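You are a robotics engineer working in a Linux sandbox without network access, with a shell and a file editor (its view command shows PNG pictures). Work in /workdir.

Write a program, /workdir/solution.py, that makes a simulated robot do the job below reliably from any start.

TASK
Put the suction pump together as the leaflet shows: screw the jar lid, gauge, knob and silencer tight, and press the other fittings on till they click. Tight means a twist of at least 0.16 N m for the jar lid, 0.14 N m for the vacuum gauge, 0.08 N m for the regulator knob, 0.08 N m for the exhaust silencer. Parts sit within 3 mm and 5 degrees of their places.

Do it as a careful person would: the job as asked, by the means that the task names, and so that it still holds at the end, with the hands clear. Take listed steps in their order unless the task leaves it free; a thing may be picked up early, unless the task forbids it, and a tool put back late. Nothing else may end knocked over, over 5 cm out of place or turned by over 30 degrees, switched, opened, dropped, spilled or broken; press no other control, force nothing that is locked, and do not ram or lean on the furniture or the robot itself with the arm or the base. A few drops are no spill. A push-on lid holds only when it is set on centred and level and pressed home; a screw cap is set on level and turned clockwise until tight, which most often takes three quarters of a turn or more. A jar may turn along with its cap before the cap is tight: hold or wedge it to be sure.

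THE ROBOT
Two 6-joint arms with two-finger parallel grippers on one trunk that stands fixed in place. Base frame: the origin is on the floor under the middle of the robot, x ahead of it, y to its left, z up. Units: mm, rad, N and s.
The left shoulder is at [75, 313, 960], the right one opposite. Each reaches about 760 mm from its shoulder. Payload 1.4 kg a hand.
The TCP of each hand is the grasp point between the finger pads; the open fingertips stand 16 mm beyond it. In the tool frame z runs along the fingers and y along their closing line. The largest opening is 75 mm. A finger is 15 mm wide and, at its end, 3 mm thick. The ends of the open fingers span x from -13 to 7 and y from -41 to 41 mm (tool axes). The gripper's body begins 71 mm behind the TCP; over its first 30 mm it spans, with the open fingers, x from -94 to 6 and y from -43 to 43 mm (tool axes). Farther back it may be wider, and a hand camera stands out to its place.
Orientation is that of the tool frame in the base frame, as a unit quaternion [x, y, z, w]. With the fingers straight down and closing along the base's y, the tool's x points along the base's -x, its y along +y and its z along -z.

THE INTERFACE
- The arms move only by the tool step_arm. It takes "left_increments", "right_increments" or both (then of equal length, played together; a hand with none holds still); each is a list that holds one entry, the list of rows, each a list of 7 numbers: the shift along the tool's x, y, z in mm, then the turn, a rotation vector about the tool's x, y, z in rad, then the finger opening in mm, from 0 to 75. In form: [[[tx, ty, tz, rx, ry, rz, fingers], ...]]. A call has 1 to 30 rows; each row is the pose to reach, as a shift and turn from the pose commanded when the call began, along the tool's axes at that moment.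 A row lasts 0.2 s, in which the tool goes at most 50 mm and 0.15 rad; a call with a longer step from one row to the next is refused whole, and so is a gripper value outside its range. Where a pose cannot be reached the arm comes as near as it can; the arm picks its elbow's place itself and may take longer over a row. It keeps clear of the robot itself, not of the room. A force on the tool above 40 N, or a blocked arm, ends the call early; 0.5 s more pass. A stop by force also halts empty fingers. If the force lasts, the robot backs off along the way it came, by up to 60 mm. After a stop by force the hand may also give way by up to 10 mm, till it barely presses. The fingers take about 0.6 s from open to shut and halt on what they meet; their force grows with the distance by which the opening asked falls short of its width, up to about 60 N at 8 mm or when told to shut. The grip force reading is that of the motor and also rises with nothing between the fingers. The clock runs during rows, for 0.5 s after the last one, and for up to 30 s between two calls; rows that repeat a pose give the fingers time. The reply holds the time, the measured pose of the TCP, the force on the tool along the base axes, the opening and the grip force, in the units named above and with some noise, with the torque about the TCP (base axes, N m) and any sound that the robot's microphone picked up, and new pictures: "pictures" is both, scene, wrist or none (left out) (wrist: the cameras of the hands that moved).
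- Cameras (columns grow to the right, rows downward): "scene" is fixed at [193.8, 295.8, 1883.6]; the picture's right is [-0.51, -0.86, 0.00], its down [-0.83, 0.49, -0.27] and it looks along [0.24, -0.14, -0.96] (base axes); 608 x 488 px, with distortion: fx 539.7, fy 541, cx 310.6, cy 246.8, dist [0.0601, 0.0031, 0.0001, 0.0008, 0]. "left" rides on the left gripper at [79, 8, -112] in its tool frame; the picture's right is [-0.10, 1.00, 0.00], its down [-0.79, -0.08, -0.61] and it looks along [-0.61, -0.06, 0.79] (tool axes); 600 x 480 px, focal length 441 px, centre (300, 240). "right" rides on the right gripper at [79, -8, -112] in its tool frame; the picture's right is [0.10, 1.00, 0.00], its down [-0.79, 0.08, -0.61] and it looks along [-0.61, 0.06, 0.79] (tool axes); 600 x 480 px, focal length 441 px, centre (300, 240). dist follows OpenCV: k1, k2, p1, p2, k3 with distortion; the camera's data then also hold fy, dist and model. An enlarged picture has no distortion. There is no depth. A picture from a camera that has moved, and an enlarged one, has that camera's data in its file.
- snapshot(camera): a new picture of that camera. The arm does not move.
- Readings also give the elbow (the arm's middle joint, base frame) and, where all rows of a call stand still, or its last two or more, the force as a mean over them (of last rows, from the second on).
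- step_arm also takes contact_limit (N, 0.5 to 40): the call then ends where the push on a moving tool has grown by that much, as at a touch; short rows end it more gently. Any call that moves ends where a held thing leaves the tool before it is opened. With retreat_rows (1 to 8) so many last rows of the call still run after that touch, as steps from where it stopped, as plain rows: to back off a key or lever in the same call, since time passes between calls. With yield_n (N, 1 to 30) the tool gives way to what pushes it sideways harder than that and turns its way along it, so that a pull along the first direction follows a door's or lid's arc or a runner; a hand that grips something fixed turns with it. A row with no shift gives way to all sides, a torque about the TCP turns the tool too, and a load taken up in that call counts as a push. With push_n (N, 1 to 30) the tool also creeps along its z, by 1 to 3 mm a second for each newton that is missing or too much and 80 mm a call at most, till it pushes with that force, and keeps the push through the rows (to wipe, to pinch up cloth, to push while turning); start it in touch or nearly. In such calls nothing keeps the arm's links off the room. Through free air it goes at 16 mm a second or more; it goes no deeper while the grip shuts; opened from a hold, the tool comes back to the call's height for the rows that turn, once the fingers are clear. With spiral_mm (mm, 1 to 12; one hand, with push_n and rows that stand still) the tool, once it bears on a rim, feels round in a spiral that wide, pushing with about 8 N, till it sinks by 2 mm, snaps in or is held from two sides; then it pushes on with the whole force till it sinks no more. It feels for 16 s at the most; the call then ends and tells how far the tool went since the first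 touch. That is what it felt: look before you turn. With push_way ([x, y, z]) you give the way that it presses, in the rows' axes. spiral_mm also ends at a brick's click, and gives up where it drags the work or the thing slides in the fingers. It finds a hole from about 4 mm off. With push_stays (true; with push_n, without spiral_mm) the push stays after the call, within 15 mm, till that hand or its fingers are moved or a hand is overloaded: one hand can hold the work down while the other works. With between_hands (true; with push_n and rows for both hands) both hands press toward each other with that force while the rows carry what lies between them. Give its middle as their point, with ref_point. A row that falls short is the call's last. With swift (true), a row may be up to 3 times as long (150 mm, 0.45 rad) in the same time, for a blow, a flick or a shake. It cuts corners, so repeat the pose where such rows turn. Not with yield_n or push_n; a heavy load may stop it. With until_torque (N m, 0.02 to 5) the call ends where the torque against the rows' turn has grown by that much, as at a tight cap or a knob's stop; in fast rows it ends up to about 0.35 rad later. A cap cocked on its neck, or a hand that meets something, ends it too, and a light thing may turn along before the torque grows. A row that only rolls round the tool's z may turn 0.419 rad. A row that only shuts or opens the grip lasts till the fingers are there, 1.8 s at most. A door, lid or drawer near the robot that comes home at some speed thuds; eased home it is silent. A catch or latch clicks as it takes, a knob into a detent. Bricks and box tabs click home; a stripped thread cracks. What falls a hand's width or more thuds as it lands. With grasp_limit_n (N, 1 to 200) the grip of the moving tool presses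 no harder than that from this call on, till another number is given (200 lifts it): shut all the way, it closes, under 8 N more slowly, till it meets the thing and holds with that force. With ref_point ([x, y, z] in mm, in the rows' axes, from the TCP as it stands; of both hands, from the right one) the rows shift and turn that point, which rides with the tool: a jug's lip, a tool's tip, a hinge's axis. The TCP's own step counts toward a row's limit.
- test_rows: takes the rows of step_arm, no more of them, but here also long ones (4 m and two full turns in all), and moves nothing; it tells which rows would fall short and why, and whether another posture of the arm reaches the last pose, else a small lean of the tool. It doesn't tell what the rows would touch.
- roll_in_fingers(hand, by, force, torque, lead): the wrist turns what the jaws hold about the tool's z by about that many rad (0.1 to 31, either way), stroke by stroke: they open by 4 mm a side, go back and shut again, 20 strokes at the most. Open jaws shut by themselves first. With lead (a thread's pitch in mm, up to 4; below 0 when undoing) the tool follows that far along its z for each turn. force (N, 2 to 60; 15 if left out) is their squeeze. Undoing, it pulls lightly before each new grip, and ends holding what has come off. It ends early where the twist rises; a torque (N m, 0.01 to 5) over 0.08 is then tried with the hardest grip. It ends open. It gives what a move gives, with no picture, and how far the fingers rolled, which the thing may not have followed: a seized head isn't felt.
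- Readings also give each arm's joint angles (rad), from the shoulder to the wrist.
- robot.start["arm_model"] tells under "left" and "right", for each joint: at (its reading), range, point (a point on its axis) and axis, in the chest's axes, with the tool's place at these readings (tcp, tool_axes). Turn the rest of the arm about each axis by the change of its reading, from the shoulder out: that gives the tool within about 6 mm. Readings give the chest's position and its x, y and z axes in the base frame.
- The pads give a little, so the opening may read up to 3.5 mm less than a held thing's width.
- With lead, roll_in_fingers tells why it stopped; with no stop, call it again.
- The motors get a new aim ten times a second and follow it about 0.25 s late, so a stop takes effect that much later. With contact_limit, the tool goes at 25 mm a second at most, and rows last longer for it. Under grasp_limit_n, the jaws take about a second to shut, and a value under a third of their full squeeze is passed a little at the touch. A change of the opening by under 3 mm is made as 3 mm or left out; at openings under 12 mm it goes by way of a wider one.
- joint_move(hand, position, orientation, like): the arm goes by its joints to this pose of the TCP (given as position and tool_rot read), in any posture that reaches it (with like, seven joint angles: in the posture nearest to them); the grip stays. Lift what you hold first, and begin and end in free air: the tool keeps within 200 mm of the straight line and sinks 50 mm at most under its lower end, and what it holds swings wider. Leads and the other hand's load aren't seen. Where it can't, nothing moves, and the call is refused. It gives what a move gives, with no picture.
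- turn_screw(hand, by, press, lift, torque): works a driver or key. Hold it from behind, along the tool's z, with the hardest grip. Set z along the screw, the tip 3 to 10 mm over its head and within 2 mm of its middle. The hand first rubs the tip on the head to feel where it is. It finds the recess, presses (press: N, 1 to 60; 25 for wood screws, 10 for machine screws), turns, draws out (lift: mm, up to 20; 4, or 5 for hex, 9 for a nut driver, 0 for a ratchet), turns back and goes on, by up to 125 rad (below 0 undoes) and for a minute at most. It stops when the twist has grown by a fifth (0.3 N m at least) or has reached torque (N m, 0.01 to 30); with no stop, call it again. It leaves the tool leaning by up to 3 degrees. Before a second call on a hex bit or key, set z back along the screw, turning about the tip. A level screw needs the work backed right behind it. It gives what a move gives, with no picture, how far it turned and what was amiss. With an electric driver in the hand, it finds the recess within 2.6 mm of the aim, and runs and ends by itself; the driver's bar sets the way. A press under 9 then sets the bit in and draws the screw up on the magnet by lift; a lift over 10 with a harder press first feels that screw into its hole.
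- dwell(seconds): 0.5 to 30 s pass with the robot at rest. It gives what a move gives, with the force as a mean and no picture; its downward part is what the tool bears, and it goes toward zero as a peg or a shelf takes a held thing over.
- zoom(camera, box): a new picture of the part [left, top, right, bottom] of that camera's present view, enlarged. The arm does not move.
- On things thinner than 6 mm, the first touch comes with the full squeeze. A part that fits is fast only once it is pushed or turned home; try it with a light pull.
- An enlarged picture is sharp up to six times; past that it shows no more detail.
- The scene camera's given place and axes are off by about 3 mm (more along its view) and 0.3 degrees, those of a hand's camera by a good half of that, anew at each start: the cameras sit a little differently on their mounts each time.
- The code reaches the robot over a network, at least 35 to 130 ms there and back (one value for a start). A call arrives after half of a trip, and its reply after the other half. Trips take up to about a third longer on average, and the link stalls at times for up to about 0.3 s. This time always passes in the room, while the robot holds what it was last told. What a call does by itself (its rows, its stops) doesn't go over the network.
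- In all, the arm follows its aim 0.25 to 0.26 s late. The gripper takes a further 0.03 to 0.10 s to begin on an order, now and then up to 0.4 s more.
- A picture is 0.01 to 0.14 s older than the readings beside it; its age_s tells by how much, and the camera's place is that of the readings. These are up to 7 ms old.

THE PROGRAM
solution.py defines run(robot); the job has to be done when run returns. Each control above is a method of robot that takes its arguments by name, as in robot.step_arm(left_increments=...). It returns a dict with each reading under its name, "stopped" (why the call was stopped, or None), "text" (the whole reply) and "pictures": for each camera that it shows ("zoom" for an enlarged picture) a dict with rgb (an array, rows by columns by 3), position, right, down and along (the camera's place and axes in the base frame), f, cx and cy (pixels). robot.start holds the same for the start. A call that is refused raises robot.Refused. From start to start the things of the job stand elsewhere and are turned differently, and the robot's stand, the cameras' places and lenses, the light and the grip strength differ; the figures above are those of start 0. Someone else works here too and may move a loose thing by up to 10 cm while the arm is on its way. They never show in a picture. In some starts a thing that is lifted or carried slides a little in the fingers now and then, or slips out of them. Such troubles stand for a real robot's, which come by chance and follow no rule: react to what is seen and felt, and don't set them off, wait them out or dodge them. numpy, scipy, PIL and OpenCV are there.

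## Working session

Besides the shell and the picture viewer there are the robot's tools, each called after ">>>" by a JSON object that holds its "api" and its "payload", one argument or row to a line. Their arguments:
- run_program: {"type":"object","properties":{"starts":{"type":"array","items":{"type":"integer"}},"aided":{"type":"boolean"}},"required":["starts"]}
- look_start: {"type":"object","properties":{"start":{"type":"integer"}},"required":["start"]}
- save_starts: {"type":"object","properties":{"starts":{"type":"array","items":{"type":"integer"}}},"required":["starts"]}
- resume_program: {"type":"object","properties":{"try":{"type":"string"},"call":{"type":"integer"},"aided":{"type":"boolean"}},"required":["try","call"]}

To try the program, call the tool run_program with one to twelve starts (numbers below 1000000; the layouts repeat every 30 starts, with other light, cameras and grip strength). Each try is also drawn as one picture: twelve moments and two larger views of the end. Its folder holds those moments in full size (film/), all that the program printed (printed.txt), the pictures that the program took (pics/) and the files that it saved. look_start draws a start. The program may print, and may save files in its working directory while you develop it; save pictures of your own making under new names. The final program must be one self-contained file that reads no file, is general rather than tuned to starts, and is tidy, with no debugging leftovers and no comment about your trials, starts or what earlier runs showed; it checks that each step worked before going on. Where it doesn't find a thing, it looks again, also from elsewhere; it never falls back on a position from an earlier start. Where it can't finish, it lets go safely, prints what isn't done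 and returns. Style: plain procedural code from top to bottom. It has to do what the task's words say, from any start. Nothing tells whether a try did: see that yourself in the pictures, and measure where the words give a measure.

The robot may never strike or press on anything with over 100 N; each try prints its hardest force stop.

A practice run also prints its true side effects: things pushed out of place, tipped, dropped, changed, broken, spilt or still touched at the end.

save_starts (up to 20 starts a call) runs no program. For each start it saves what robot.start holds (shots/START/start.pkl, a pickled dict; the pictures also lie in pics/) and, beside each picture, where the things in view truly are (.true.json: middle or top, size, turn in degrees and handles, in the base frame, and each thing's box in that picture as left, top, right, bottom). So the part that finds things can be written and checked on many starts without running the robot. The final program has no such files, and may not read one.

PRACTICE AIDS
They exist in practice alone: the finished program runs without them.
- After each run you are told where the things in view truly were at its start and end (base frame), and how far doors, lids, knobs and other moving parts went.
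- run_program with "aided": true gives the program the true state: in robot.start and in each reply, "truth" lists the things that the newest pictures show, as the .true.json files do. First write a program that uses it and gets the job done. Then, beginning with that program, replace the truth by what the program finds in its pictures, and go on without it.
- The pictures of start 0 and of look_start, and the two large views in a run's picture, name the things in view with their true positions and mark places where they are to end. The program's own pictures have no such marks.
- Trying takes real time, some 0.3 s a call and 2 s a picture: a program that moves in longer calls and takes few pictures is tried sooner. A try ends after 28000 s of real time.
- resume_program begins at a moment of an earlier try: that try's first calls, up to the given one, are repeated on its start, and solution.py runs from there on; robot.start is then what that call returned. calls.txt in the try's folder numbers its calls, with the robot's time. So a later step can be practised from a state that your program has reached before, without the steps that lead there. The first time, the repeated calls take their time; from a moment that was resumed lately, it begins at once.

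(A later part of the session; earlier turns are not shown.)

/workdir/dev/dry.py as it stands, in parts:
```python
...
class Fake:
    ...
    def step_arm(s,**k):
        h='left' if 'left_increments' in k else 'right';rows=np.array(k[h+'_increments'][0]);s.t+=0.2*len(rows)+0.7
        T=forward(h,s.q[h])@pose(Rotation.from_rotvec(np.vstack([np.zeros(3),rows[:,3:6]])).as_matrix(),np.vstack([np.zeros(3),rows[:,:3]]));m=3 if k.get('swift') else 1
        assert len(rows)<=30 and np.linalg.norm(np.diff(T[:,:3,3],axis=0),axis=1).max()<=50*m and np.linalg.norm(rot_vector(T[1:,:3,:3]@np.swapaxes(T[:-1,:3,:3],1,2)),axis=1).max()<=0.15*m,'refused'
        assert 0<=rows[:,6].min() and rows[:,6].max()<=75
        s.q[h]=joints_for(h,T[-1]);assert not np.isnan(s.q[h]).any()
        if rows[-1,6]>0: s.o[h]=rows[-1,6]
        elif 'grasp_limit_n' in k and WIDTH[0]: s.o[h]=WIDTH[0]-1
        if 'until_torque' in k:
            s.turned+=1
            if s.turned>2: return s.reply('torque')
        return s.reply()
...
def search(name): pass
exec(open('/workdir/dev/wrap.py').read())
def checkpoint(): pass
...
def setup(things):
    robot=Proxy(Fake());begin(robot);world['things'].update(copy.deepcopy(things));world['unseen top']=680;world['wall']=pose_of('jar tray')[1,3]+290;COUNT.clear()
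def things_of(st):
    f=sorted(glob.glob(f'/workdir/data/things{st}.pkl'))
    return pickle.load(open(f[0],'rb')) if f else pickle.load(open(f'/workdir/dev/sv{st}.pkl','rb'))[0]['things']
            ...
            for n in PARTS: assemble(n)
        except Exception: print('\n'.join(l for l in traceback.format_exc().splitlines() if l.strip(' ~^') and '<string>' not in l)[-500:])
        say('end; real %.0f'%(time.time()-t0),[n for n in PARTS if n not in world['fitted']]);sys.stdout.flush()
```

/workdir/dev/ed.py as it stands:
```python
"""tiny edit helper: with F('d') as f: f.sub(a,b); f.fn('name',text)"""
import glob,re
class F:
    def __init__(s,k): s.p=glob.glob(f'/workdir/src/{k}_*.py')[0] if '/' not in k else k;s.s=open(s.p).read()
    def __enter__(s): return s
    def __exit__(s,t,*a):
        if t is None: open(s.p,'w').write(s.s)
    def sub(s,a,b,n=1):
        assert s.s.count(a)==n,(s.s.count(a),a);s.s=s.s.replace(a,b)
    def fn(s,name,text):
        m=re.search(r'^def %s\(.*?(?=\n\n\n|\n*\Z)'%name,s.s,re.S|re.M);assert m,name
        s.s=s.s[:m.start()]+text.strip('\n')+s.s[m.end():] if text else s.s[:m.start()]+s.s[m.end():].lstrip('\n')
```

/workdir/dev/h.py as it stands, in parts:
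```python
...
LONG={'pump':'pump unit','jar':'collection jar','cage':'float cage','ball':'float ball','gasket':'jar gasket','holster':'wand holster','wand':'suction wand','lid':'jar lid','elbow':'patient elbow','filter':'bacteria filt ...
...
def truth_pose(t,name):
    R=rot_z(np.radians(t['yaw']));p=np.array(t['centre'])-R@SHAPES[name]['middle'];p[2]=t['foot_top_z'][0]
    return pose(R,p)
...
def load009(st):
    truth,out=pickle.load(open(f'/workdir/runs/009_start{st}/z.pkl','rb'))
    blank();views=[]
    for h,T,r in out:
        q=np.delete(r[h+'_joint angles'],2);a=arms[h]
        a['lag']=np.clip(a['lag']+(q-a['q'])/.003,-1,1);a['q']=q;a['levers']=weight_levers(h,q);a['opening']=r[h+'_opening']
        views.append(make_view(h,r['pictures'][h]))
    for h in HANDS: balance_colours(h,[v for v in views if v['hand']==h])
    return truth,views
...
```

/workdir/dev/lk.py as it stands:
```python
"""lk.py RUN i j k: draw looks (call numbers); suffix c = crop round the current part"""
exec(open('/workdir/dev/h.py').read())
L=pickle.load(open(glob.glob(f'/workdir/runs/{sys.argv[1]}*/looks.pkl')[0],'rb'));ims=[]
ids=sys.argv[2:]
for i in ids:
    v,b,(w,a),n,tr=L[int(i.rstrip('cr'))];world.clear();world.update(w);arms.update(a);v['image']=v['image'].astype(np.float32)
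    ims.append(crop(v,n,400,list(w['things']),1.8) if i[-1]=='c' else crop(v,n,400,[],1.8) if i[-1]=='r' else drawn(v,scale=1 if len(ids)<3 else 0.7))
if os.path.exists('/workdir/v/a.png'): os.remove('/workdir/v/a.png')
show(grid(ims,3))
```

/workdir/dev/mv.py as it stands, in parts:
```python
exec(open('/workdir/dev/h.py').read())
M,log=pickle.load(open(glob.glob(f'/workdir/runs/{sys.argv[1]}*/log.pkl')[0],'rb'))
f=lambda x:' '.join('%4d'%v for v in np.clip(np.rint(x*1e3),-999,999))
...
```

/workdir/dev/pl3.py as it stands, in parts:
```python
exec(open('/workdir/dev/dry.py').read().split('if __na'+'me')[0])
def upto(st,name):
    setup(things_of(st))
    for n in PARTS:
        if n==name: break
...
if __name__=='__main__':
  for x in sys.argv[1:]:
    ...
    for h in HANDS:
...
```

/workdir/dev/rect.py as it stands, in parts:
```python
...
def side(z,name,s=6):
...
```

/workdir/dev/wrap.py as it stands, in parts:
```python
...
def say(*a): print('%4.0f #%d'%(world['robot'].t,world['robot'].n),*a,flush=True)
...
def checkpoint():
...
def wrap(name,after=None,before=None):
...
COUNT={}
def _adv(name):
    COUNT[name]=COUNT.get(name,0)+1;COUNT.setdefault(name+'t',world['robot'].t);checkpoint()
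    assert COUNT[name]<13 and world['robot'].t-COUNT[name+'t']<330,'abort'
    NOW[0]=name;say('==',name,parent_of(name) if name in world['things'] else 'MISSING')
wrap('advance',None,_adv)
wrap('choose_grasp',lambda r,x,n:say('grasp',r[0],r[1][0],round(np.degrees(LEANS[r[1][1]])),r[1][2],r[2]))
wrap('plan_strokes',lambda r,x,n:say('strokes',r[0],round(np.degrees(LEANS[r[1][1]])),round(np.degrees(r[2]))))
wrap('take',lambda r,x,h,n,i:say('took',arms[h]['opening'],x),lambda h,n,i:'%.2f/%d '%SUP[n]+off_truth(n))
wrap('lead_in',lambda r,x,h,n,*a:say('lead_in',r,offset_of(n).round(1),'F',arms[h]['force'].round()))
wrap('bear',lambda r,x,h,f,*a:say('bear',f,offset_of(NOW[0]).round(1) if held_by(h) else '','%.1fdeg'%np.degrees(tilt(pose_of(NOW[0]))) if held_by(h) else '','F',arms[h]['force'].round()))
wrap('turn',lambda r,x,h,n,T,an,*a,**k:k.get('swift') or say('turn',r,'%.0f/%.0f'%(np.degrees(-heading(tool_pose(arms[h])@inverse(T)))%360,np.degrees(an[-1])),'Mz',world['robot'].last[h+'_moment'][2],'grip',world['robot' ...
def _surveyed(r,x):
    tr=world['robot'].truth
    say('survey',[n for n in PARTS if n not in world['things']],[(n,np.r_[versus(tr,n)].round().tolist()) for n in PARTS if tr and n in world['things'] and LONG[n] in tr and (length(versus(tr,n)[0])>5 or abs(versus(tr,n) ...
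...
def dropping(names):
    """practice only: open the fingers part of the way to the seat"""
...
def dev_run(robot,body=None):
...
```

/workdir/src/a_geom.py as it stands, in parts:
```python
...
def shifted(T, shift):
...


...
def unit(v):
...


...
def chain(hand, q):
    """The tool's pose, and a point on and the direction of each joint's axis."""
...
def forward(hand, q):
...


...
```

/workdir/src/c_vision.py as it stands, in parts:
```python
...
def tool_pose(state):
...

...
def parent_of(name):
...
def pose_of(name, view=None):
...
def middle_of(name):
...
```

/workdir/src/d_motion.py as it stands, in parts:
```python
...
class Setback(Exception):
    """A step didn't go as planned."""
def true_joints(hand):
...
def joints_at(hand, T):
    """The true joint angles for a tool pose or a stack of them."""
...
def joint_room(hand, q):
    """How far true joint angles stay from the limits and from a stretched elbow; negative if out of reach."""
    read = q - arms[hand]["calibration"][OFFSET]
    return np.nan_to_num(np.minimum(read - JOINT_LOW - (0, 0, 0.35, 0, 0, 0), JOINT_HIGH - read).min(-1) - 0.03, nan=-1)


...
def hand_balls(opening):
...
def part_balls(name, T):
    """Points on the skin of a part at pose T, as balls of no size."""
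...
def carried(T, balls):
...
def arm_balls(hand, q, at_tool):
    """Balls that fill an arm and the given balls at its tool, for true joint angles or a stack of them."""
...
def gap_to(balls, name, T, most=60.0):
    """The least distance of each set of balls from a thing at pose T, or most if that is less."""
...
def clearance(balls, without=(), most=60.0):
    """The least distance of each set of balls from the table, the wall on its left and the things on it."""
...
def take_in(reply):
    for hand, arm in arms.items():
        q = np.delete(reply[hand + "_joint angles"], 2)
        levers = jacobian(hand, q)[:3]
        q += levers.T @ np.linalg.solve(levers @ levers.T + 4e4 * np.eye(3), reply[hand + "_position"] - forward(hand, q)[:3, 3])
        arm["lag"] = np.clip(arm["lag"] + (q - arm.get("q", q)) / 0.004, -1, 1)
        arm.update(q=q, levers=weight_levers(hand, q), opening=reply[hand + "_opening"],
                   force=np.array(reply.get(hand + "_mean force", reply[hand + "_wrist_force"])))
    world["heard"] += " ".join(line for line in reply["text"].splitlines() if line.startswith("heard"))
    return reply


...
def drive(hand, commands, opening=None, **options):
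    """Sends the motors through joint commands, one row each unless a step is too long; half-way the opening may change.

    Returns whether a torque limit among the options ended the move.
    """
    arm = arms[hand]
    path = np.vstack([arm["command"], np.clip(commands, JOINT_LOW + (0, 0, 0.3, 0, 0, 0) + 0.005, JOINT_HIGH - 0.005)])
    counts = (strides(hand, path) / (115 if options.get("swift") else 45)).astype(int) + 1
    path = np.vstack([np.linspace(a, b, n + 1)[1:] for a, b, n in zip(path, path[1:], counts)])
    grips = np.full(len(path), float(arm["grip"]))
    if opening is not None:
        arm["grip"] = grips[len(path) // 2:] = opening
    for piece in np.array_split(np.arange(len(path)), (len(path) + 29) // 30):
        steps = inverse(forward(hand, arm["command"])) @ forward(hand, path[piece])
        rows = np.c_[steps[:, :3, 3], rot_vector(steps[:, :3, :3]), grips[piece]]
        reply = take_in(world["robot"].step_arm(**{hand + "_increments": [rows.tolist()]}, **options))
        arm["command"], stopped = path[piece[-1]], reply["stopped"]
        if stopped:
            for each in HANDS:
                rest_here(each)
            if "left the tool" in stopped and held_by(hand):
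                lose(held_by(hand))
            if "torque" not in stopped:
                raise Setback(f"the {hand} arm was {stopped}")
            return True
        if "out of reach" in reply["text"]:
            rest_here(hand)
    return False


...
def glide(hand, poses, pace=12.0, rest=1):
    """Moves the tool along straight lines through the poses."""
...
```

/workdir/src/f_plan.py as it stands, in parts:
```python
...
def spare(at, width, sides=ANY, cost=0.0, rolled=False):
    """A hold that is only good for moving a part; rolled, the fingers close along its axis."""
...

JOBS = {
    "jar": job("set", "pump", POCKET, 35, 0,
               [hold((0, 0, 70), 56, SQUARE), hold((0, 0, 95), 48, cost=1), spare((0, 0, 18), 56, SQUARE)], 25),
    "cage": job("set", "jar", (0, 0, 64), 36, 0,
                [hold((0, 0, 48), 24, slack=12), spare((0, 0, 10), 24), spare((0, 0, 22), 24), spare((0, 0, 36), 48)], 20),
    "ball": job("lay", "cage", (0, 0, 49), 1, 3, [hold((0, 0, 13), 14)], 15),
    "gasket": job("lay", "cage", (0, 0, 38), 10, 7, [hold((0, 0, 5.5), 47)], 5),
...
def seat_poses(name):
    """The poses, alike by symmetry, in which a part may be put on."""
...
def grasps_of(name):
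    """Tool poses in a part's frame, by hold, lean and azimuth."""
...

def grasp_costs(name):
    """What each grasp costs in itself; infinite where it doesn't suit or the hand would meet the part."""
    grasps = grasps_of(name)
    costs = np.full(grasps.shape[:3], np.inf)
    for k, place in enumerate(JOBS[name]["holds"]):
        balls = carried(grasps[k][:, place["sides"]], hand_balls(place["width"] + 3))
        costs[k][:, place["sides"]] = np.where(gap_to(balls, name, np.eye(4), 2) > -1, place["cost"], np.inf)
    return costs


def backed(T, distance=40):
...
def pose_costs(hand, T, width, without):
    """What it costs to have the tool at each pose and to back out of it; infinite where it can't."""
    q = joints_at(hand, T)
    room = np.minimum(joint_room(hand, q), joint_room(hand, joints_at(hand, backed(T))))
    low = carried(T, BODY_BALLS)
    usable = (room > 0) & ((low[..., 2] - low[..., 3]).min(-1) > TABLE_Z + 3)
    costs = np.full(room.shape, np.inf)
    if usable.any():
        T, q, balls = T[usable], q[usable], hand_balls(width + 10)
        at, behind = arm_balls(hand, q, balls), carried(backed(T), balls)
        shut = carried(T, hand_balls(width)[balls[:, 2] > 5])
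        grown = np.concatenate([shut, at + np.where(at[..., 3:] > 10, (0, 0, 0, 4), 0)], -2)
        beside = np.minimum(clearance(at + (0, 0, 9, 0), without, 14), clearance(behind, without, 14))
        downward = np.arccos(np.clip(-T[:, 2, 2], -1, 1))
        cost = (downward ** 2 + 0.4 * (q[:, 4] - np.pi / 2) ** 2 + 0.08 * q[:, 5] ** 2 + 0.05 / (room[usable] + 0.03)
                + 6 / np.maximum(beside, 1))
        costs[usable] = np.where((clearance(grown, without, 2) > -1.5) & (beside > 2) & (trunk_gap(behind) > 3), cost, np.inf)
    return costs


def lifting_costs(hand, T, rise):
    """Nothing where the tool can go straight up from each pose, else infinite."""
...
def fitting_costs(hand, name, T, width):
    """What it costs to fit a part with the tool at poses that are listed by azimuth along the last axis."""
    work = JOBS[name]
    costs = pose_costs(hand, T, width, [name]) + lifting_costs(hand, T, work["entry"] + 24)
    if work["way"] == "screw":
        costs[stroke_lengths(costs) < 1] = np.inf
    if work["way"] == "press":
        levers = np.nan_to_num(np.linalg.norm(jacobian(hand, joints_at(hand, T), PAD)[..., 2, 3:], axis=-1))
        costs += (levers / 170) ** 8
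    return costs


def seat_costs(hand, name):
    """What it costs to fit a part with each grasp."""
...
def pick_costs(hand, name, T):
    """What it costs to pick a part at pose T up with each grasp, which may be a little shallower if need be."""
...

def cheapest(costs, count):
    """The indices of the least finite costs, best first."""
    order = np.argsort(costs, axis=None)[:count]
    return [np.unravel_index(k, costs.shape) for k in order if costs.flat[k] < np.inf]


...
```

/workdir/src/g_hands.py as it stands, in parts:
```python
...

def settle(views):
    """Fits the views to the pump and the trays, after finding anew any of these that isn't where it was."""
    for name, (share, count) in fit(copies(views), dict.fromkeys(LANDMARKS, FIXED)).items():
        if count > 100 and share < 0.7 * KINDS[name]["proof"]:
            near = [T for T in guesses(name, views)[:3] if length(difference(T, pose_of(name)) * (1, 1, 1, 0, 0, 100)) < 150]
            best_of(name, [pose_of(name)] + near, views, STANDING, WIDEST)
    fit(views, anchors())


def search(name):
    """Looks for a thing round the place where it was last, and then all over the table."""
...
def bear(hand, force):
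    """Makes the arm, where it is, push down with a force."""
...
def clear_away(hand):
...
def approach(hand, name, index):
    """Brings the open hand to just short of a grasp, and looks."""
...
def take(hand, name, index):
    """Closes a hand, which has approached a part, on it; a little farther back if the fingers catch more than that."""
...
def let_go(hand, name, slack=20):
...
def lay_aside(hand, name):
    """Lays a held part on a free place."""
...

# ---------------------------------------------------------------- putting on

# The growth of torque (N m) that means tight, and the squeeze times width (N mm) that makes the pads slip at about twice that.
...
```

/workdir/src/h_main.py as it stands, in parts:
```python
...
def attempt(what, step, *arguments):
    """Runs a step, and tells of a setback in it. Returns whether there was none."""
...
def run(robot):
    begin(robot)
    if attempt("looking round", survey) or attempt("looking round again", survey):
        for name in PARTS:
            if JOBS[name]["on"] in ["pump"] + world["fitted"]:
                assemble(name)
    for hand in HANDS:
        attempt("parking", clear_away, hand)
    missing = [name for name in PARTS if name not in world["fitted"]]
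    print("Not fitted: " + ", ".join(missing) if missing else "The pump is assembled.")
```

```bash
cd /workdir && python - <<'E'
exec(open('dev/ed.py').read())
with F('d') as f:
    f.sub('''    return np.nan_to_num(np.minimum(read - JOINT_LOW - (0, 0, 0.35, 0, 0, 0), JOINT_HIGH - read).min(-1) - 0.03, nan=-1)''',
    '''    room = np.minimum(read - JOINT_LOW, JOINT_HIGH - read).min(-1)
    return np.nan_to_num(np.minimum(room, (read[..., 2] - 0.53) / 2) - 0.03, nan=-1)''')
with F('f') as f:
    f.sub('''    costs = pose_costs(hand, T, width, [name]) + lifting_costs(hand, T, work["entry"] + 24)''',
    '''    lowest = shifted(T, 3 * UP) if work["way"] == "lay" else T
    costs = pose_costs(hand, lowest, width, [name]) + lifting_costs(hand, T, work["entry"] + 24)''')
with F('/workdir/dev/dry.py') as f:
    f.sub("        except Exception: print(","        except AssertionError as e: print('x:',e)\n        except Exception: print(")
E
cat > dev/dryall.sh <<'E'
export OMP_NUM_THREADS=1 OPENBLAS_NUM_THREADS=1; cd /workdir; python dev/dry.py 0 1 2 3 4 & python dev/dry.py 7 8 9 11 13; wait; python dev/s.py dry | grep '##\|!\|end\|File\|Error' | cut -c1-200 | sed -z 's/_\n/ /g'
E
sh dev/dryall.sh
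```

```text
## dry0  554 #240 end; real 37 []
## dry11  564 #241 end; real 28 []
## dry13  539 #231 end; real 29 []
## dry1  570 #240 end; real 39 []
## dry2  606 #256 end; real 58 []
## dry3 417s #185 holster: !no grasp suits it! !no grasp suits it! !no grasp suits it! !no grasp suits it! !no grasp suits it! !no grasp suits it! !no grasp suits it! !no grasp suits it! !no grasp suits it! !
 417 #185 end; real 17 ['holster', 'pipe', 'wand', 'handle']
## dry4  535 #237 end; real 23 []
## dry7  522 #224 end; real 21 []
## dry8  520 #224 end; real 36 []
## dry9  591 #253 end; real 39 []
```

```bash
cd /workdir && python dev/pl3.py 3:holster; cat > /tmp/a.py <<'E'
exec(open('/workdir/dev/drop.py').read().split("\nif __name")[0])
n='holster';upto(3,n)
G=grasps_of(n);C=grasp_costs(n)
for h in HANDS:
  for k,pl in enumerate(JOBS[n]['holds'][:2]):
    T=seat_poses(n)[0]@G[k];out=[]
    for i,j in zip(*np.nonzero((C[k]<np.inf))):
        q=joints_at(h,T[i,j]);r=joint_room(h,q)
        if r<0: continue
        at=arm_balls(h,q,hand_balls(pl['width']+10))
        c=clearance(at,[n])
        if c>-3: out.append((c,h,k,round(np.degrees(LEANS[i])),int(j),'room %.2f %.2f'%(r,joint_room(h,joints_at(h,backed(T[i,j])))),[(m,round(float(gap_to(at,m,pose_of(m))),1)) for m in world['things'] if m!=n and gap_to(at,m,pose_of(m))<5],float(lifting_costs(h,T[i,j],49))))
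    for o in out[::max(1,len(out)//6)]: print(*o[1:])
E
python /tmp/a.py
```

```text
3:holster [635. 528. 740.] z [-0.   -0.01  1.  ] x [ 1. -0.  0.] seat [646. 161. 760.] -150 []
   left seat [] pick [(0, [40, 48, 55, 63]), (1, [40, 48, 55, 63, 75]), (2, [40, 48]), (3, [40, 48, 55])]
   right seat [] pick []
left 1 40 8 room 0.24 0.31 [('lid', -1.8)] 0.0
```

```bash
cd /workdir && python - <<'E'
exec(open('dev/ed.py').read())
with F('f') as f:
    f.sub('''JOBS = {
''','''JOBS = {
    "pump": job("tow", None, (0, 0, 0), 0, 0,
                [spare(np.add(at, 11 * UP), width, cost=3 - width / 7) for at, width in
                 ((HANDLE_SOCKETS[0], 18.4), (HANDLE_SOCKETS[1], 18.4), (FILTER_PORT, 21.4), (GAUGE_STUD, 12.2))]
                + [spare(np.add(HOLSTER_SOCKET, 18 * UP), 31.6)], 200),
''')
    f.sub('''        balls = carried(grasps[k][:, place["sides"]], hand_balls(place["width"] + 3))
''','''        balls = carried(grasps[k][:, place["sides"]], padded(hand_balls(place["width"] + 3)))
''')
    f.sub('''        grown = np.concatenate([shut, at + np.where(at[..., 3:] > 10, (0, 0, 0, 4), 0)], -2)
''','''        grown = np.concatenate([shut, padded(at)], -2)
''')
    f.sub('''def grasp_costs(name):''','''def padded(balls):
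    """The balls, with a margin round all but those of the fingers."""
    return balls + np.where(balls[..., 3:] > 12, (0, 0, 0, 4), 0)


def grasp_costs(name):''')
    f.sub('''def cheapest(costs, count):''','''def all_seats_in_reach():
    """Whether every part can be fitted in its turn, even with the pump a little farther off and the elbow on the far side."""
    things = dict(world["things"])
    put("pump", shifted(pose_of("pump"), (8, 0, 0)))
    reached = True
    for name in PARTS:
        reached = reached and any(seat_costs(hand, name).min() < 9 for hand in HANDS)
        put(name, min(seat_poses(name), key=lambda T: T[0, 1]))
    world["things"] = things
    return reached


def plan_towing():
    """The hand and grasp for pulling the pump nearer along the line of the hand, and the free way that it is to go."""
    T = pose_of("pump")
    tools = T @ grasps_of("pump")
    for k, *index in cheapest(np.array([pick_costs(hand, "pump", T) - 8 * tools[..., 0, 2] for hand in HANDS]), 40):
        way = -45 * unit(tools[tuple(index)][:3, 2] * (1, 1, 0))
        if way[0] < -25 and clearance(part_balls("pump", shifted(T, way)), ["pump"]) > 3:
            return HANDS[k], tuple(index), way
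    raise Setback("it can't be pulled nearer")


def cheapest(costs, count):''')
with F('g') as f:
    f.sub('''def settle(views):''','''def settle(views, moved):''')
    f.sub('''        if count > 100 and share < 0.7 * KINDS[name]["proof"]:''','''        if name == moved or (count > 100 and share < 0.7 * KINDS[name]["proof"]):''')
    f.sub("settle(views)\n","settle(views, name)\n",2)
    f.sub('''# ---------------------------------------------------------------- putting on
''','''def tow_pump():
    """Pulls the pump a little nearer by one of its sockets or studs, and finds it anew."""
    hand, index, way = plan_towing()
    clear_away(OTHER[hand])
    approach(hand, "pump", index)
    T = pose_of("pump")
    take(hand, "pump", index)
    put("pump", T)
    world["lost"]["pump"] = middle_of("pump")
    begun, hinges, _ = chain(hand, true_joints(hand))
    arms[hand]["push"] = 20 * unit(hinges[3] - begun[:3, 3])
    glide(hand, [shifted(tool_pose(arms[hand]), 1.15 * way)], 3)
    bear(hand, 0)
    put("pump", shifted(T, (forward(hand, true_joints(hand)) - begun)[:3, 3] * (1, 1, 0)))
    let_go(hand, "pump")
    search("pump")


# ---------------------------------------------------------------- putting on
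''')
with F('h') as f:
    f.sub('''        for name in PARTS:
            if JOBS''','''        for _ in range(3):
            if all_seats_in_reach():
                break
            if not attempt("pump", tow_pump):
                attempt("backing off", recover)
                attempt("pump", search, "pump")
        for name in PARTS:
            if JOBS''')
E
cat > /tmp/a.py <<'E'
exec(open('/workdir/dev/drop.py').read().split("\nif __name")[0])
for st in (0,1,2,3,4,7,8,9,11,13):
    setup(things_of(st));t0=time.time();print(st,end=' ')
    for k in range(3):
        if all_seats_in_reach(): break
        h,i,way=plan_towing();print(h,i[0],round(np.degrees(LEANS[i[1]])),way.round(),end=' ');put('pump',shifted(pose_of('pump'),way))
    print(k,'%.0fs'%(time.time()-t0))
E
python /tmp/a.py
```

```text
0 0 3s
1 0 2s
2 0 2s
3 left 2 75 [-43.  12.   0.] 1 5s
4 0 2s
7 0 2s
8 0 3s
9 0 2s
11 0 3s
13 0 2s
```

```bash
cd /workdir && cat > solution.py <<'E'
exec(open('/workdir/dev/h.py').read());exec(open('/workdir/dev/wrap.py').read())
def run(robot):
    if int(os.getcwd().split('start')[-1]) in (4,11): dropping(PARTS)
    dev_run(robot)
E
python - <<'E'
exec(open('dev/ed.py').read())
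with F('/workdir/dev/wrap.py') as f:
    f.sub("""    assert COUNT[name]<13 and world['robot'].t-COUNT[name+'t']<330,'abort'
""","""    assert COUNT[name]<14 and world['robot'].t-COUNT[name+'t']<400,'abort'
""")
    f.sub("""wrap('advance',None,_adv)
""","""wrap('advance',None,_adv)
_assemble=assemble
def assemble(name):
    try: _assemble(name)
    except AssertionError:
        print('x: ABORTED')
        if parent_of(name) in HANDS: lay_aside(parent_of(name),name)
wrap('tow_pump',lambda r,x:say('TEXT towed',middle_of('pump').round(),world['robot'].truth.get('pump unit',{}).get('centre')),lambda:(checkpoint(),NOW.__setitem__(0,'pump')))
""")
E
```

```text
(no output)
```

>>> {"api": "run_program", "payload": {
  "starts": [3,0],
  "aided": true
}}

```text
start 3: the program ran to its end; ended at 2001 s after 1063 calls; force stops 0; side effects: none; picture: runs/030_start3/film.png
truly, at the start (base frame, mm): pump unit middle [513.0, 153.0, 799.0], turned -150.0 degrees; collection jar middle [520.0, 437.0, 794.0], turned -99.0 degrees; float cage middle [641.0, 378.0, 764.0], turned 146.0 degrees; float ball middle [441.0, 360.0, 753.0], turned -87.0 degrees; jar gasket middle [436.0, 444.0, 756.0], turned -87.0 degrees; wand holster middle [624.0, 527.0, 783.0], turned 62.0 degrees; suction wand middle [584.0, -230.0, 813.0], turned -87.0 degrees; jar lid middle [426.0, 524.0, 764.0], turned -87.0 degrees; patient elbow middle [343.0, 379.0, 757.0], turned -87.0 degrees; bacteria filter middle [576.0, -104.0, 767.0], turned -139.0 degrees; link pipe middle [390.0, -260.0, 752.0], turned 2.0 degrees; vacuum gauge middle [483.0, -135.0, 759.0], turned -123.0 degrees; regulator knob middle [348.0, -207.0, 758.0], turned 94.0 degrees; exhaust silencer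 middle [419.0, -73.0, 756.0], turned 55.0 degrees; carrying handle middle [507.0, -228.0, 752.0], turned 166.0 degrees; jar tray middle [441.0, 445.0, 752.0], turned -87.0 degrees
truly, at the end (base frame, mm): pump unit middle [463.0, 179.0, 799.0], turned -145.0 degrees; collection jar middle [536.0, 229.0, 810.0], turned -55.0 degrees; wand holster middle [586.0, 198.0, 803.0], turned -39.0 degrees; suction wand middle [585.0, -230.0, 813.0], turned -87.0 degrees; jar lid middle [536.0, 229.0, 870.0], turned 49.0 degrees; patient elbow middle [555.0, 211.0, 889.0], turned 47.0 degrees; bacteria filter middle [467.0, 182.0, 867.0], turned -85.0 degrees; link pipe middle [555.0, 50.0, 764.0], turned -165.0 degrees; vacuum gauge middle [355.0, 155.0, 858.0], turned -89.0 degrees; regulator knob middle [403.0, 198.0, 857.0], turned 140.0 degrees; exhaust silencer middle [388.0, 98.0, 863.0], turned -164.0 degrees; carrying handle middle [460.0, 104.0, 877.0], turned 35.0 degrees; jar tray middle [440.0, 444.0, 752.0], turned -87.0 degrees

start 0: the program ran to its end; ended at 1624 s after 867 calls; force stops 0; side effects: none; picture: runs/030_start0/film.png
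truly, at the start (base frame, mm): pump unit middle [487.0, 197.0, 799.0], turned 84.0 degrees; collection jar middle [541.0, 573.0, 794.0], turned -91.0 degrees; float cage middle [619.0, 381.0, 764.0], turned 95.0 degrees; float ball middle [444.0, 409.0, 753.0], turned -91.0 degrees; jar gasket middle [445.0, 494.0, 756.0], turned -91.0 degrees; wand holster middle [625.0, 528.0, 783.0], turned -80.0 degrees; suction wand middle [534.0, -198.0, 813.0], turned -91.0 degrees; jar lid middle [441.0, 574.0, 764.0], turned -91.0 degrees; patient elbow middle [348.0, 435.0, 757.0], turned -91.0 degrees; bacteria filter middle [440.0, -27.0, 768.0], turned -91.0 degrees; link pipe middle [335.0, -83.0, 768.0], turned -90.0 degrees; vacuum gauge middle [431.0, -126.0, 759.0], turned -71.0 degrees; regulator knob middle [408.0, -216.0, 758.0], turned 30.0 degrees; exhaust silencer middle [373.0, -70.0, 756.0], turned -84.0 degrees; carrying handle middle [570.0, -99.0, 775.0], turned 161.0 degrees; jar tray middle [450.0, 494.0, 752.0], turned -91.0 degrees
truly, at the end (base frame, mm): pump unit middle [487.0, 197.0, 799.0], turned 84.0 degrees; collection jar middle [477.0, 110.0, 810.0], turned -96.0 degrees; wand holster middle [421.0, 91.0, 802.0], turned -103.0 degrees; suction wand middle [421.0, 90.0, 833.0], turned -51.0 degrees; jar lid middle [477.0, 110.0, 870.0], turned 37.0 degrees; patient elbow middle [494.0, 89.0, 889.0], turned 47.0 degrees; bacteria filter middle [486.0, 192.0, 867.0], turned -67.0 degrees; link pipe middle [482.0, 151.0, 900.0], turned 83.0 degrees; vacuum gauge middle [540.0, 294.0, 858.0], turned -32.0 degrees; regulator knob middle [541.0, 229.0, 857.0], turned 72.0 degrees; exhaust silencer middle [475.0, 307.0, 863.0], turned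 -19.0 degrees; carrying handle middle [432.0, 248.0, 877.0], turned -96.0 degrees; jar tray middle [450.0, 492.0, 752.0], turned -90.0 degrees
```

```bash
cd /workdir; python dev/s.py 030 | cut -c1-700
```

```text
## 030_start0 161 #80 survey [] [('gasket', [3.0, 0.0, -8.0, 0.0, 0.0])]
161s #80 jar: l0/30 L#86 MISS[ 0.5 -4.2 32.4] in30 MISS[-0.7 -1.6 31.1] in8 MISS[10.4 -2.4 20. ] MISS[ 3.6 0.9 32.4] !it doesn't go in! L#140 MISS[10.1 -7.3 35.2] MISS[ 9. -5.8 31.8] MISS[10. -3.9 33.5] MISS[12.8 -1.5 34.7] MISS[ 8.1 -4.1 31.7] MISS[ 9.6 -3.1 31.2] !it doesn't go in! L#185 l0/55 !it isn't where it was! SEARCH#193 {True 4 d[0 0 0] tilt 90/90 [308, 103, 768] 90} l0/48 L#210 in2 seat 0.44 [-2. 0. 0.4] 1.1
408s #226 cage: l0/30 L#235 in-1 seat 0.53 [ 0.6 -0.5 -1.5] 0.0
445s #250 ball: l0/10 L#263 in3
483s #274 gasket: l0/10 L#279 in6 seat 0.59 [ 0.2 -0.1 -0.9] 0.3
511s #291 lid: l0/20 L#297 in4 st:l/20/150 T535 T540 seat 0.61 [1. 0.3 0.3] 0.4
608s #335 silencer: r3/-70(hand over) R#342 L#352 in2 st:l/10/180 T725 T730 seat 0.6 [ 0.1 0.5 -0.5] 0.5
736s #392 knob: l0/40 L#398 in8 st:l/30/135 T2154 T2155 seat 0.4 [ 0.3 0.1 -0.3] 0.2
966s #486 gauge: l0/30 L#491 in3 st:l/30/135 T719 T721 seat 0.49 [-0. -0.4 1.1] 0.4
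1078s #537 elbow: l2/-22 L#543 in10 <snap> 20N seat 0.66 [-2.2 -1.6 3.9] 2.0
1120s #560 filter: l0/20 L#566 in10 <snap> 20N seat 0.5 [ 0.2 -0.1 1.2] 1.7
1155s #579 holster: l0/40 L#587 in-1 seat 0.71 [-1.2 -1.2 -0.6] 0.5
1193s #599 pipe: r0/10(set down) R#606 l0/-33 L#620 in6 20N 25N 30N 34N 38N in0 20N 25N 30N 34N 38N in4 20N 25N 30N 34N in-0 20N 25N 30N 34N in1 20N 25N 30N 34N 38N in4 20N 25N 30N 34N !it doesn't go in! L#710 in3 20N 25N 30N 34N 38N in4 20N 25N 30N 34N in4 20N 25N 30N 34N in2 20N 25N 30N 34N 38N in3 20N 25N 30N 34N in12 20N <snap> 25N seat 0.6 [-0.2 0. 0.7] 0.9
1496s #797 wand: r0/30 R#804 in-1 seat 0.49 [ 0.5 0.6 -2. ] 0.7
1537s #820 handle: r3/40(hand over) !it isn't where it was! SEARCH#822 {True 4 d[ 0 -1 -1] tilt 3/3 [570, -99, 775] 3} r4/48(hand over) R#836 L#847 in5 20N <snap> 25N seat 0.52 [-4.8 0.4 -0.6] 4.6
The pump is assembled.
1624 #867 end; real 2738 in calls 2518
## 030_start3 163 #80 survey [] [] <towed [472. 178. 802.] [463.0, 179.0, 799.0]>
215s #100 jar: l0/20 L#106 in-2 seat 0.44 [0.7 0.1 0.4] 0.5
254s #122 cage: l0/30 <stopped in row 6 (left hand): the held thing left the tool; > !the left arm was stopped in row 6 (left hand): the held thing left the tool; the commanded pos! SEARCH#133 {True 4 d[0 1 0] tilt 71/71 [707, 366, 759] 71} l1/110(hand over) L#150 R#160 in4 seat 0.63 [ 1.4 -0.1 -0.7] 1.5
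355s #177 ball: l0/0 L#184 in-0
392s #195 gasket: l0/20 L#202 in4 seat 0.62 [ 1. -0.1 0.1] 0.3
419s #210 lid: l0/20 L#215 in6 st:l/30/150 T543 T551 seat 0.56 [1. 0.8 0.3] 0.5
509s #253 silencer: r0/-50 <stopped in row 6 (right hand): the held thing left the tool;> !the right arm was stopped in row 6 (right hand): the held thing left the tool; the command! SEARCH#262 {True 4 d[ 0 0 -1] tilt 90/90 [411, -67, 757] 90} r0/-50 R#278 in1 st:l/0/180 T728 T746 seat 0.67 [ 0.2 0.6 -1.1] 0.4
659s #318 knob: l0/30 L#323 in9 st:l/0/180 T2157 T2160 seat 0.58 [-0.2 -0.2 -0.3] 0.2
861s #396 gauge: r0/30 R#403 in3 st:l/10/180 T725 T729 seat 0.62 [-0.4 -0.5 1.4] 0.3
972s #446 elbow: l2/-22 L#454 in10 20N <snap> 25N seat 0.72 [0.4 0.1 2.6] 0.2
1014s #472 filter: l0/48 L#481 in9 <snap> 20N seat 0.63 [0.5 0.4 1.2] 1.6
1055s #498 holster: l0/40(set down) L#506 l1/30 L#518 l1/30 L#529 in2 seat 0.0 [0. 0. 0.] 0.0 !it isn't on its seat! SEARCH#545 {True 28 [586, 198, 803] 0} l1/30 !it isn't where it was! SEARCH#606 {True 28 [586, 198, 803] 0} l1/30 !it isn't where it was! SEARCH#667 {True 28 [586, 198, 803] 0} !ABORTED!
1467s #725 pipe: r2/-110(hand over) R#734 L#743 in2 20N 25N 30N 34N 38N in1 20N 25N 30N 34N 38N in3 20N 25N 30N 34N 38N in2 20N 25N 30N 34N 38N in1 20N 25N 30N 34N 38N in4 20N 25N 30N 34N 38N !it doesn't go in! L#842 in5 20N 25N 30N 34N 38N in5 20N 25N 30N 34N 38N in4 20N 25N 30N 34N 38N in3 20N 25N 30N 34N 38N in1 20N 25N 30N 34N in3 20N 25N 30N 34N 38N !it doesn't go in! L#934 in2 20N 25N 30N 34N 38N in6 20N 25N 30N 34N 38N in3 20N 25N 30N 34N 38N in3 20N 25N 30N 34N 38N in6 20N 25N 30N 34N 38N in5 20N 25N 30N 34N 38N !it doesn't go in! !ABORTED!
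1917s #1023 handle: r3/75(hand over) R#1033 L#1042 in7 <snap> 20N seat 0.51 [ 0.5 -0.1 2.3] 0.2
Not fitted: holster, pipe, wand
2001 #1063 end; real 3215 in calls 2930
```

```bash
cd /workdir && sed -n 2,34p runs/030_start0/o.txt | cut -c1-130; cat > dev/tr.py <<'E'
"""tr.py RUN_startK name a b: true pose of a part per call"""
exec(open('/workdir/dev/h.py').read())
M,log=pickle.load(open(glob.glob(f'/workdir/runs/{sys.argv[1]}*/log.pkl')[0],'rb'));n=sys.argv[2];by={m['n']:m['by'] for m in M}
for k in range(int(sys.argv[3]),int(sys.argv[4])+1):
    name,kw,r=log[k]
    if name!='step_arm': continue
    h='left' if 'left_increments' in kw else 'right';T={t['name']:t for t in r['truth']};t=T.get(LONG[n],{})
    print(k,by.get(k,'')[:5],str((t.get('centre'),t.get('yaw'),t.get('tilt'),t.get('foot_top_z'))).replace('.0','').replace(',',''),np.round(r.get(h+'_mean force',r[h+'_wrist_force'])).astype(int),r[h+'_opening'])
E
python dev/tr.py 030_start0 jar 86 122
```

```text
 161 #80 == jar None
 161 #80 grasp left 0 30 0 None
 181 #82 look l pump 0.00/0 d[0 0 0] tilt 1/0 e1
 184 #84 trim [ 1.6 -0.4 -3.6] -> [ 1.4 -0.   0.2] 0.5deg 1
 186 #85 took 55.7 0.43/420 d[0 0 0] tilt 0/0
 188 #86 == jar left
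 196 #88 look l pump 0.52/200 held 0.41/445 d[0 0 0] tilt 0/1 e3
 198 #90 look l pump 0.25/199 held 0.50/448 d[ 0 -4  2] tilt 2/1 e5
 202 #94 trim [ 2.6  1.8 -2. ] -> [ 0.4  0.3 -2.9] 2.1deg 4
 205 #95 lead_in False [ 0.5 -4.2 32.4] F [-2. -3.  9.]
 207 #97 look l pump 0.34/191 held 0.54/451 d[ 0 -3  3] tilt 1/0 e7
 211 #101 trim [ 4.1 -0.7  4. ] -> [ 2.9 -1.1  4.1] 0.9deg 4
 215 #103 lead_in True [-0.8 -2.7 30.1] F [-9.  1. 19.]
 217 #104 bear 7 [-1.6 -3.2 30.3] 1.0deg F [1. 1. 7.]
 218 #105 bear 12 [-1.6 -3.8 29.7] 1.1deg F [-1.  1. 10.]
 220 #106 bear 0 [-1.3 -4.  30. ] 1.3deg F [-2. -0.  1.]
 222 #108 look l pump 0.33/189 held 0.32/426 d[ 0 -2  3] tilt 3/2 e5
 226 #112 trim [ 4.9 -3.7  3. ] -> [ 2.8 -1.5  2.1] 2.3deg 4
 228 #113 lead_in False [-0.7 -1.6 31.1] F [-3.  0. 13.]
 230 #115 look l pump 0.32/196 held 0.40/419 d[-2 -3  2] tilt 2/2 e7
 235 #119 trim [7.3 0.6 3.3] -> [ 2.7 -1.   2.1] 1.5deg 4
 239 #121 lead_in True [-0.4 -1.4  7.6] F [-5. -1. 10.]
 241 #122 bear 7 [-0.7 -2.   7.7] 1.2deg F [-2. -1.  7.]
 242 #123 bear 12 [-0.9 -1.9  7.6] 1.1deg F [-2.  1. 11.]
 243 #124 bear 0 [-0.4 -2.3  7.6] 1.2deg F [-2. -1.  2.]
 246 #126 look l pump 0.34/195 held 0.53/427 d[-2 -3  1] tilt 6/4 e6
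 250 #130 trim [ 7.7 -2.3  0.6] -> [ 5.  -2.1  2.9] 1.7deg 4
 254 #132 lead_in False [10.4 -2.4 20. ] F [-7. -0. 11.]
 257 #134 look l pump 0.39/177 held 0.76/202 d[-1 -4  0] tilt 13/14 e7
 262 #138 trim [18.3 -0.8 -4.6] -> [ 3.9 -2.2  3. ] 0.3deg 4
 264 #139 lead_in False [ 3.6  0.9 32.4] F [-6.  1. 10.]
jar: it doesn't go in
 266 #140 == jar left
86 glide ([539 570 825] -91 1 [774 876]) [ 1  1 -2] 55.7
87 trave ([472 109 862] -97 1 [812 913]) [ 1 -1  1] 55.7
89 glide ([477 111 850] -96 1 [799 901]) [ 1 -1  1] 55.7
91 trim ([477 113 850] -98 2 [799 901]) [ 0  0 -1] 55.7
92 trim ([477 113 850] -98 2 [799 901]) [0 0 0] 55.7
93 trim ([477 113 850] -98 2 [799 901]) [ 0 -1 -1] 55.7
94 trim ([478 113 850] -98 2 [799 902]) [0 0 0] 55.7
95 glide ([477 110 839] -98 1 [788 890]) [-2 -3  9] 55.7
96 glide ([475 113 843] -98 0 [793 893]) [ 0 -1  1] 55.7
98 trim ([475 113 843] -98 0 [793 893]) [-1  0  0] 55.7
99 trim ([477 112 844] -99 0 [794 894]) [-1  0 -1] 55.7
100 trim ([478 112 844] -99 0 [794 895]) [-1  0  0] 55.7
101 trim ([478 112 844] -99 0 [794 895]) [0 0 0] 55.7
102 glide ([477 110 840] -99 1 [789 890]) [-3  0 13] 55.7
103 glide ([478 110 839] -99 1 [789 890]) [-9  1 19] 55.7
104 bear ([478 110 839] -98 1 [789 890]) [1 1 7] 55.7
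105 bear ([478 110 839] -98 1 [788 889]) [-1  1 10] 55.7
106 bear ([478 110 839] -98 1 [788 889]) [-2  0  1] 55.7
107 glide ([475 114 844] -99 2 [793 896]) [-1  1  2] 55.7
109 trim ([476 112 845] -99 2 [794 896]) [ 1 -1 -1] 55.7
110 trim ([478 111 846] -99 1 [795 896]) [0 0 0] 55.7
111 trim ([478 111 846] -99 1 [795 896]) [ 1  0 -1] 55.7
112 trim ([478 111 846] -99 1 [795 896]) [1 1 0] 55.7
113 glide ([478 110 839] -99 1 [789 890]) [-3  0 13] 55.7
114 glide ([475 112 844] -99 2 [793 895]) [0 0 3] 55.7
116 trim ([476 114 845] -99 1 [794 896]) [-1  0 -1] 55.7
117 trim ([478 113 846] -98 1 [795 896]) [-1  0 -1] 55.7
118 trim ([480 112 846] -98 0 [796 897]) [0 0 0] 55.7
119 trim ([480 112 846] -99 1 [796 897]) [0 0 0] 55.7
120 glide ([478 110 839] -98 1 [789 890]) [-5  0 13] 55.7
121 glide ([480 110 819] -96 4 [767 871]) [-5 -1 10] 55.7
122 bear ([480 110 819] -96 4 [767 871]) [-2 -1  7] 55.7
```

```bash
cd /workdir && python dev/lk.py 030_start0 88 90
```

```text
(no output)
```

View /workdir/v/a.png

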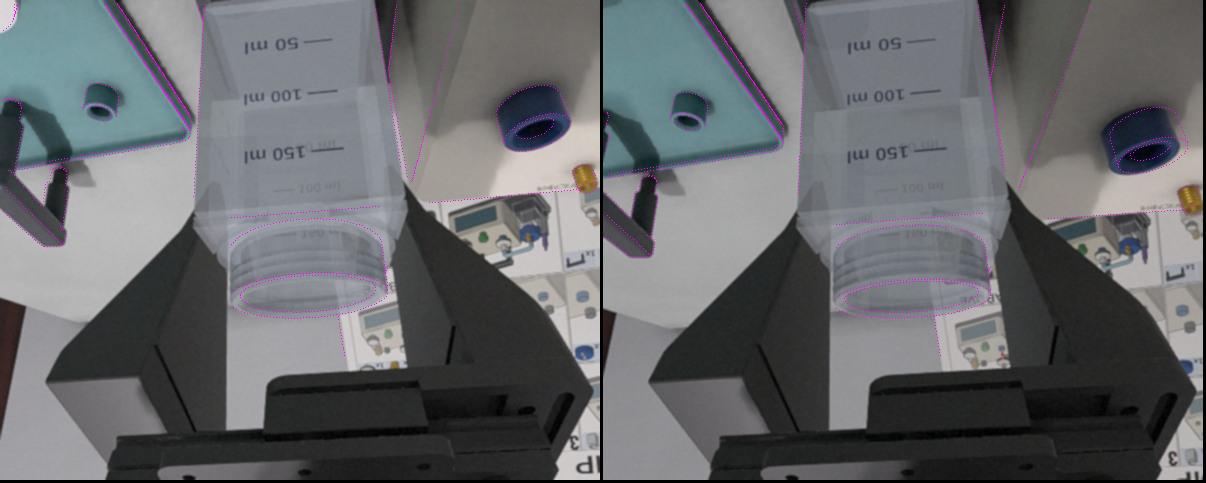

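```bash
cd /workdir && grep -A16 "#620 == pipe" runs/030_start0/o.txt | cut -c1-110;  python dev/tr.py 030_start0 pipe 623 650; python dev/tr.py 030_start0 pipe 785 794;  python dev/tr.py 030_start3 pipe 746 758; python dev/lk.py 030_start0 624 
```

```text
1248 #620 == pipe left
1259 #623 look l pump 0.59/225 held 0.52/104 d[1 1 0] tilt 2/2 e4
1261 #625 look l pump 0.55/219 held 0.49/103 d[2 1 0] tilt 1/1 e2
1266 #629 trim [ 2.  -0.   4.8] -> [-1.3  0.3  0.7] 0.1deg 4
1268 #630 lead_in True [ 1.9 -0.6  5.6] F [1. 0. 1.]
1271 #632 bear 7 [ 1.1  1.9 -1. ] 0.8deg F [-1. -1.  5.]
1272 #633 bear 14 [ 1.1  2.6 -1.8] 1.1deg F [-1. -1. 12.]
1274 #634 bear 20 [ 0.9  3.1 -2.9] 1.3deg F [-1. -1. 18.]
1275 #635 bear 25 [ 0.9  3.4 -3.8] 1.4deg F [-2.  0. 25.]
1276 #636 bear 30 [-2.1  4.  -9.6] 2.0deg F [-1.  1. 27.]
1278 #637 bear 34 [ -2.4   4.7 -10.4] 2.2deg F [-0. -1. 32.]
1279 #638 bear 38 [ -2.9   4.9 -10.9] 2.4deg F [-0. -0. 37.]
1281 #639 bear 0 [0.7 1.  0.3] 0.6deg F [ 1. -1.  5.]
1283 #641 look l pump 0.59/231 held 0.50/104 d[ 1  1 -1] tilt 0/1 e5
1286 #643 trim [ 1.5 -0.4  5.4] -> [ 0.5 -0.2 -0.9] 0.6deg 2
1288 #644 lead_in True [-1.8  0.2  0.4] F [ 1. -0.  1.]
1290 #646 bear 7 [-2.4  1.3 -1.9] 1.0deg F [ 0. -0.  6.]
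624 glide ([479 151 914] 84 1 [889 939]) [2 0 1] 11.0
626 trim ([479 151 914] 84 1 [889 939]) [ 2  0 -1] 11.0
627 trim ([480 151 914] 84 1 [890 939]) [ 2  0 -1] 11.0
628 trim ([480 151 918] 84 1 [893 942]) [ 1 -1 -1] 11.0
629 trim ([482 151 918] 84 1 [893 942]) [-2  0  0] 11.0
630 glide ([482 151 906] 84 1 [881 931]) [1 0 1] 11.0
631 set_g ([482 151 905] 84 1 [880 929]) [1 0 1] 11.0
632 bear ([482 152 901] 84 2 [875 926]) [-1 -1  5] 11.0
633 bear ([482 152 901] 84 2 [875 926]) [-1 -1 12] 11.0
634 bear ([482 152 901] 84 2 [875 926]) [-1 -1 18] 11.0
635 bear ([482 151 901] 84 2 [875 926]) [-2  0 25] 11.0
636 bear ([482 151 901] 84 1 [875 926]) [-1  1 27] 11.0
637 bear ([482 151 901] 84 1 [875 926]) [ 0 -1 32] 11.0
638 bear ([482 151 900] 84 1 [875 926]) [ 0  0 37] 11.0
639 bear ([482 151 901] 84 1 [876 926]) [ 1 -1  5] 11.0
640 glide ([480 151 914] 84 1 [889 939]) [1 0 0] 11.0
642 trim ([480 151 914] 84 1 [889 939]) [ 2 -1 -1] 11.0
643 trim ([481 151 920] 84 1 [895 945]) [3 0 0] 11.0
644 glide ([482 151 902] 84 1 [877 927]) [1 0 1] 11.0
645 set_g ([482 151 902] 84 1 [877 927]) [1 0 1] 11.0
646 bear ([481 151 901] 84 1 [876 926]) [0 0 6] 11.0
647 bear ([481 151 901] 84 1 [876 926]) [ 0 -2 14] 11.0
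648 bear ([481 151 901] 84 1 [875 926]) [ 0 -1 18] 11.0
649 bear ([481 151 900] 84 1 [875 925]) [-1  0 24] 11.0
650 bear ([482 151 900] 84 1 [875 925]) [-1 -2 27] 11.0
785 trim ([483 150 919] 84 1 [894 944]) [1 0 0] 11.0
786 trim ([483 150 919] 84 1 [894 944]) [-2  1 -1] 11.0
787 trim ([486 150 919] 84 2 [894 944]) [3 0 0] 11.0
788 glide ([485 150 914] 84 1 [889 939]) [-1  1  4] 11.0
789 set_g ([485 150 914] 84 1 [889 939]) [0 1 4] 11.0
790 bear ([485 150 914] 84 1 [889 939]) [0 0 8] 11.0
791 bear ([485 150 914] 84 1 [889 939]) [ 1 -1 13] 11.0
792 bear ([485 150 914] 84 1 [889 939]) [ 0 -1 19] 11.0
793 bear ([483 151 900] 83 2 [876 925]) [ 1 -1 20] 11.0
794 bear ([483 151 900] 83 2 [876 925]) [0 1 3] 11.0
747 glide ([501 206 914] -146 0 [890 939]) [ 4 -1  1] 11.1
749 trim ([501 206 915] -146 0 [890 939]) [ 0  0 -1] 11.1
750 trim ([501 206 915] -146 0 [890 939]) [ 2 -1  0] 11.1
751 trim ([501 205 914] -146 0 [890 939]) [ 3 -2  0] 11.1
752 glide ([501 205 902] -146 0 [878 926]) [ 3 -1  2] 11.1
753 set_g ([501 205 902] -146 0 [878 927]) [ 4 -1  2] 10.6
754 bear ([501 205 902] -146 0 [878 926]) [2 0 4] 10.6
755 bear ([501 205 901] -146 1 [876 926]) [ 0  1 11] 10.6
756 bear ([501 205 901] -146 1 [875 926]) [ 0  1 19] 10.6
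757 bear ([501 205 901] -146 1 [875 926]) [-2  1 24] 10.6
758 bear ([501 205 901] -146 1 [875 926]) [ 2  0 28] 10.6Traceback (most recent call last):
  File "/workdir/dev/lk.py", line 6, in <module>
    v,b,(w,a),n,tr=L[int(i.rstrip('cr'))];world.clear();world.update(w);arms.update(a);v['image']=v['image'].astype(np.float32)
                   ~^^^^^^^^^^^^^^^^^^^^^
KeyError: 624
```

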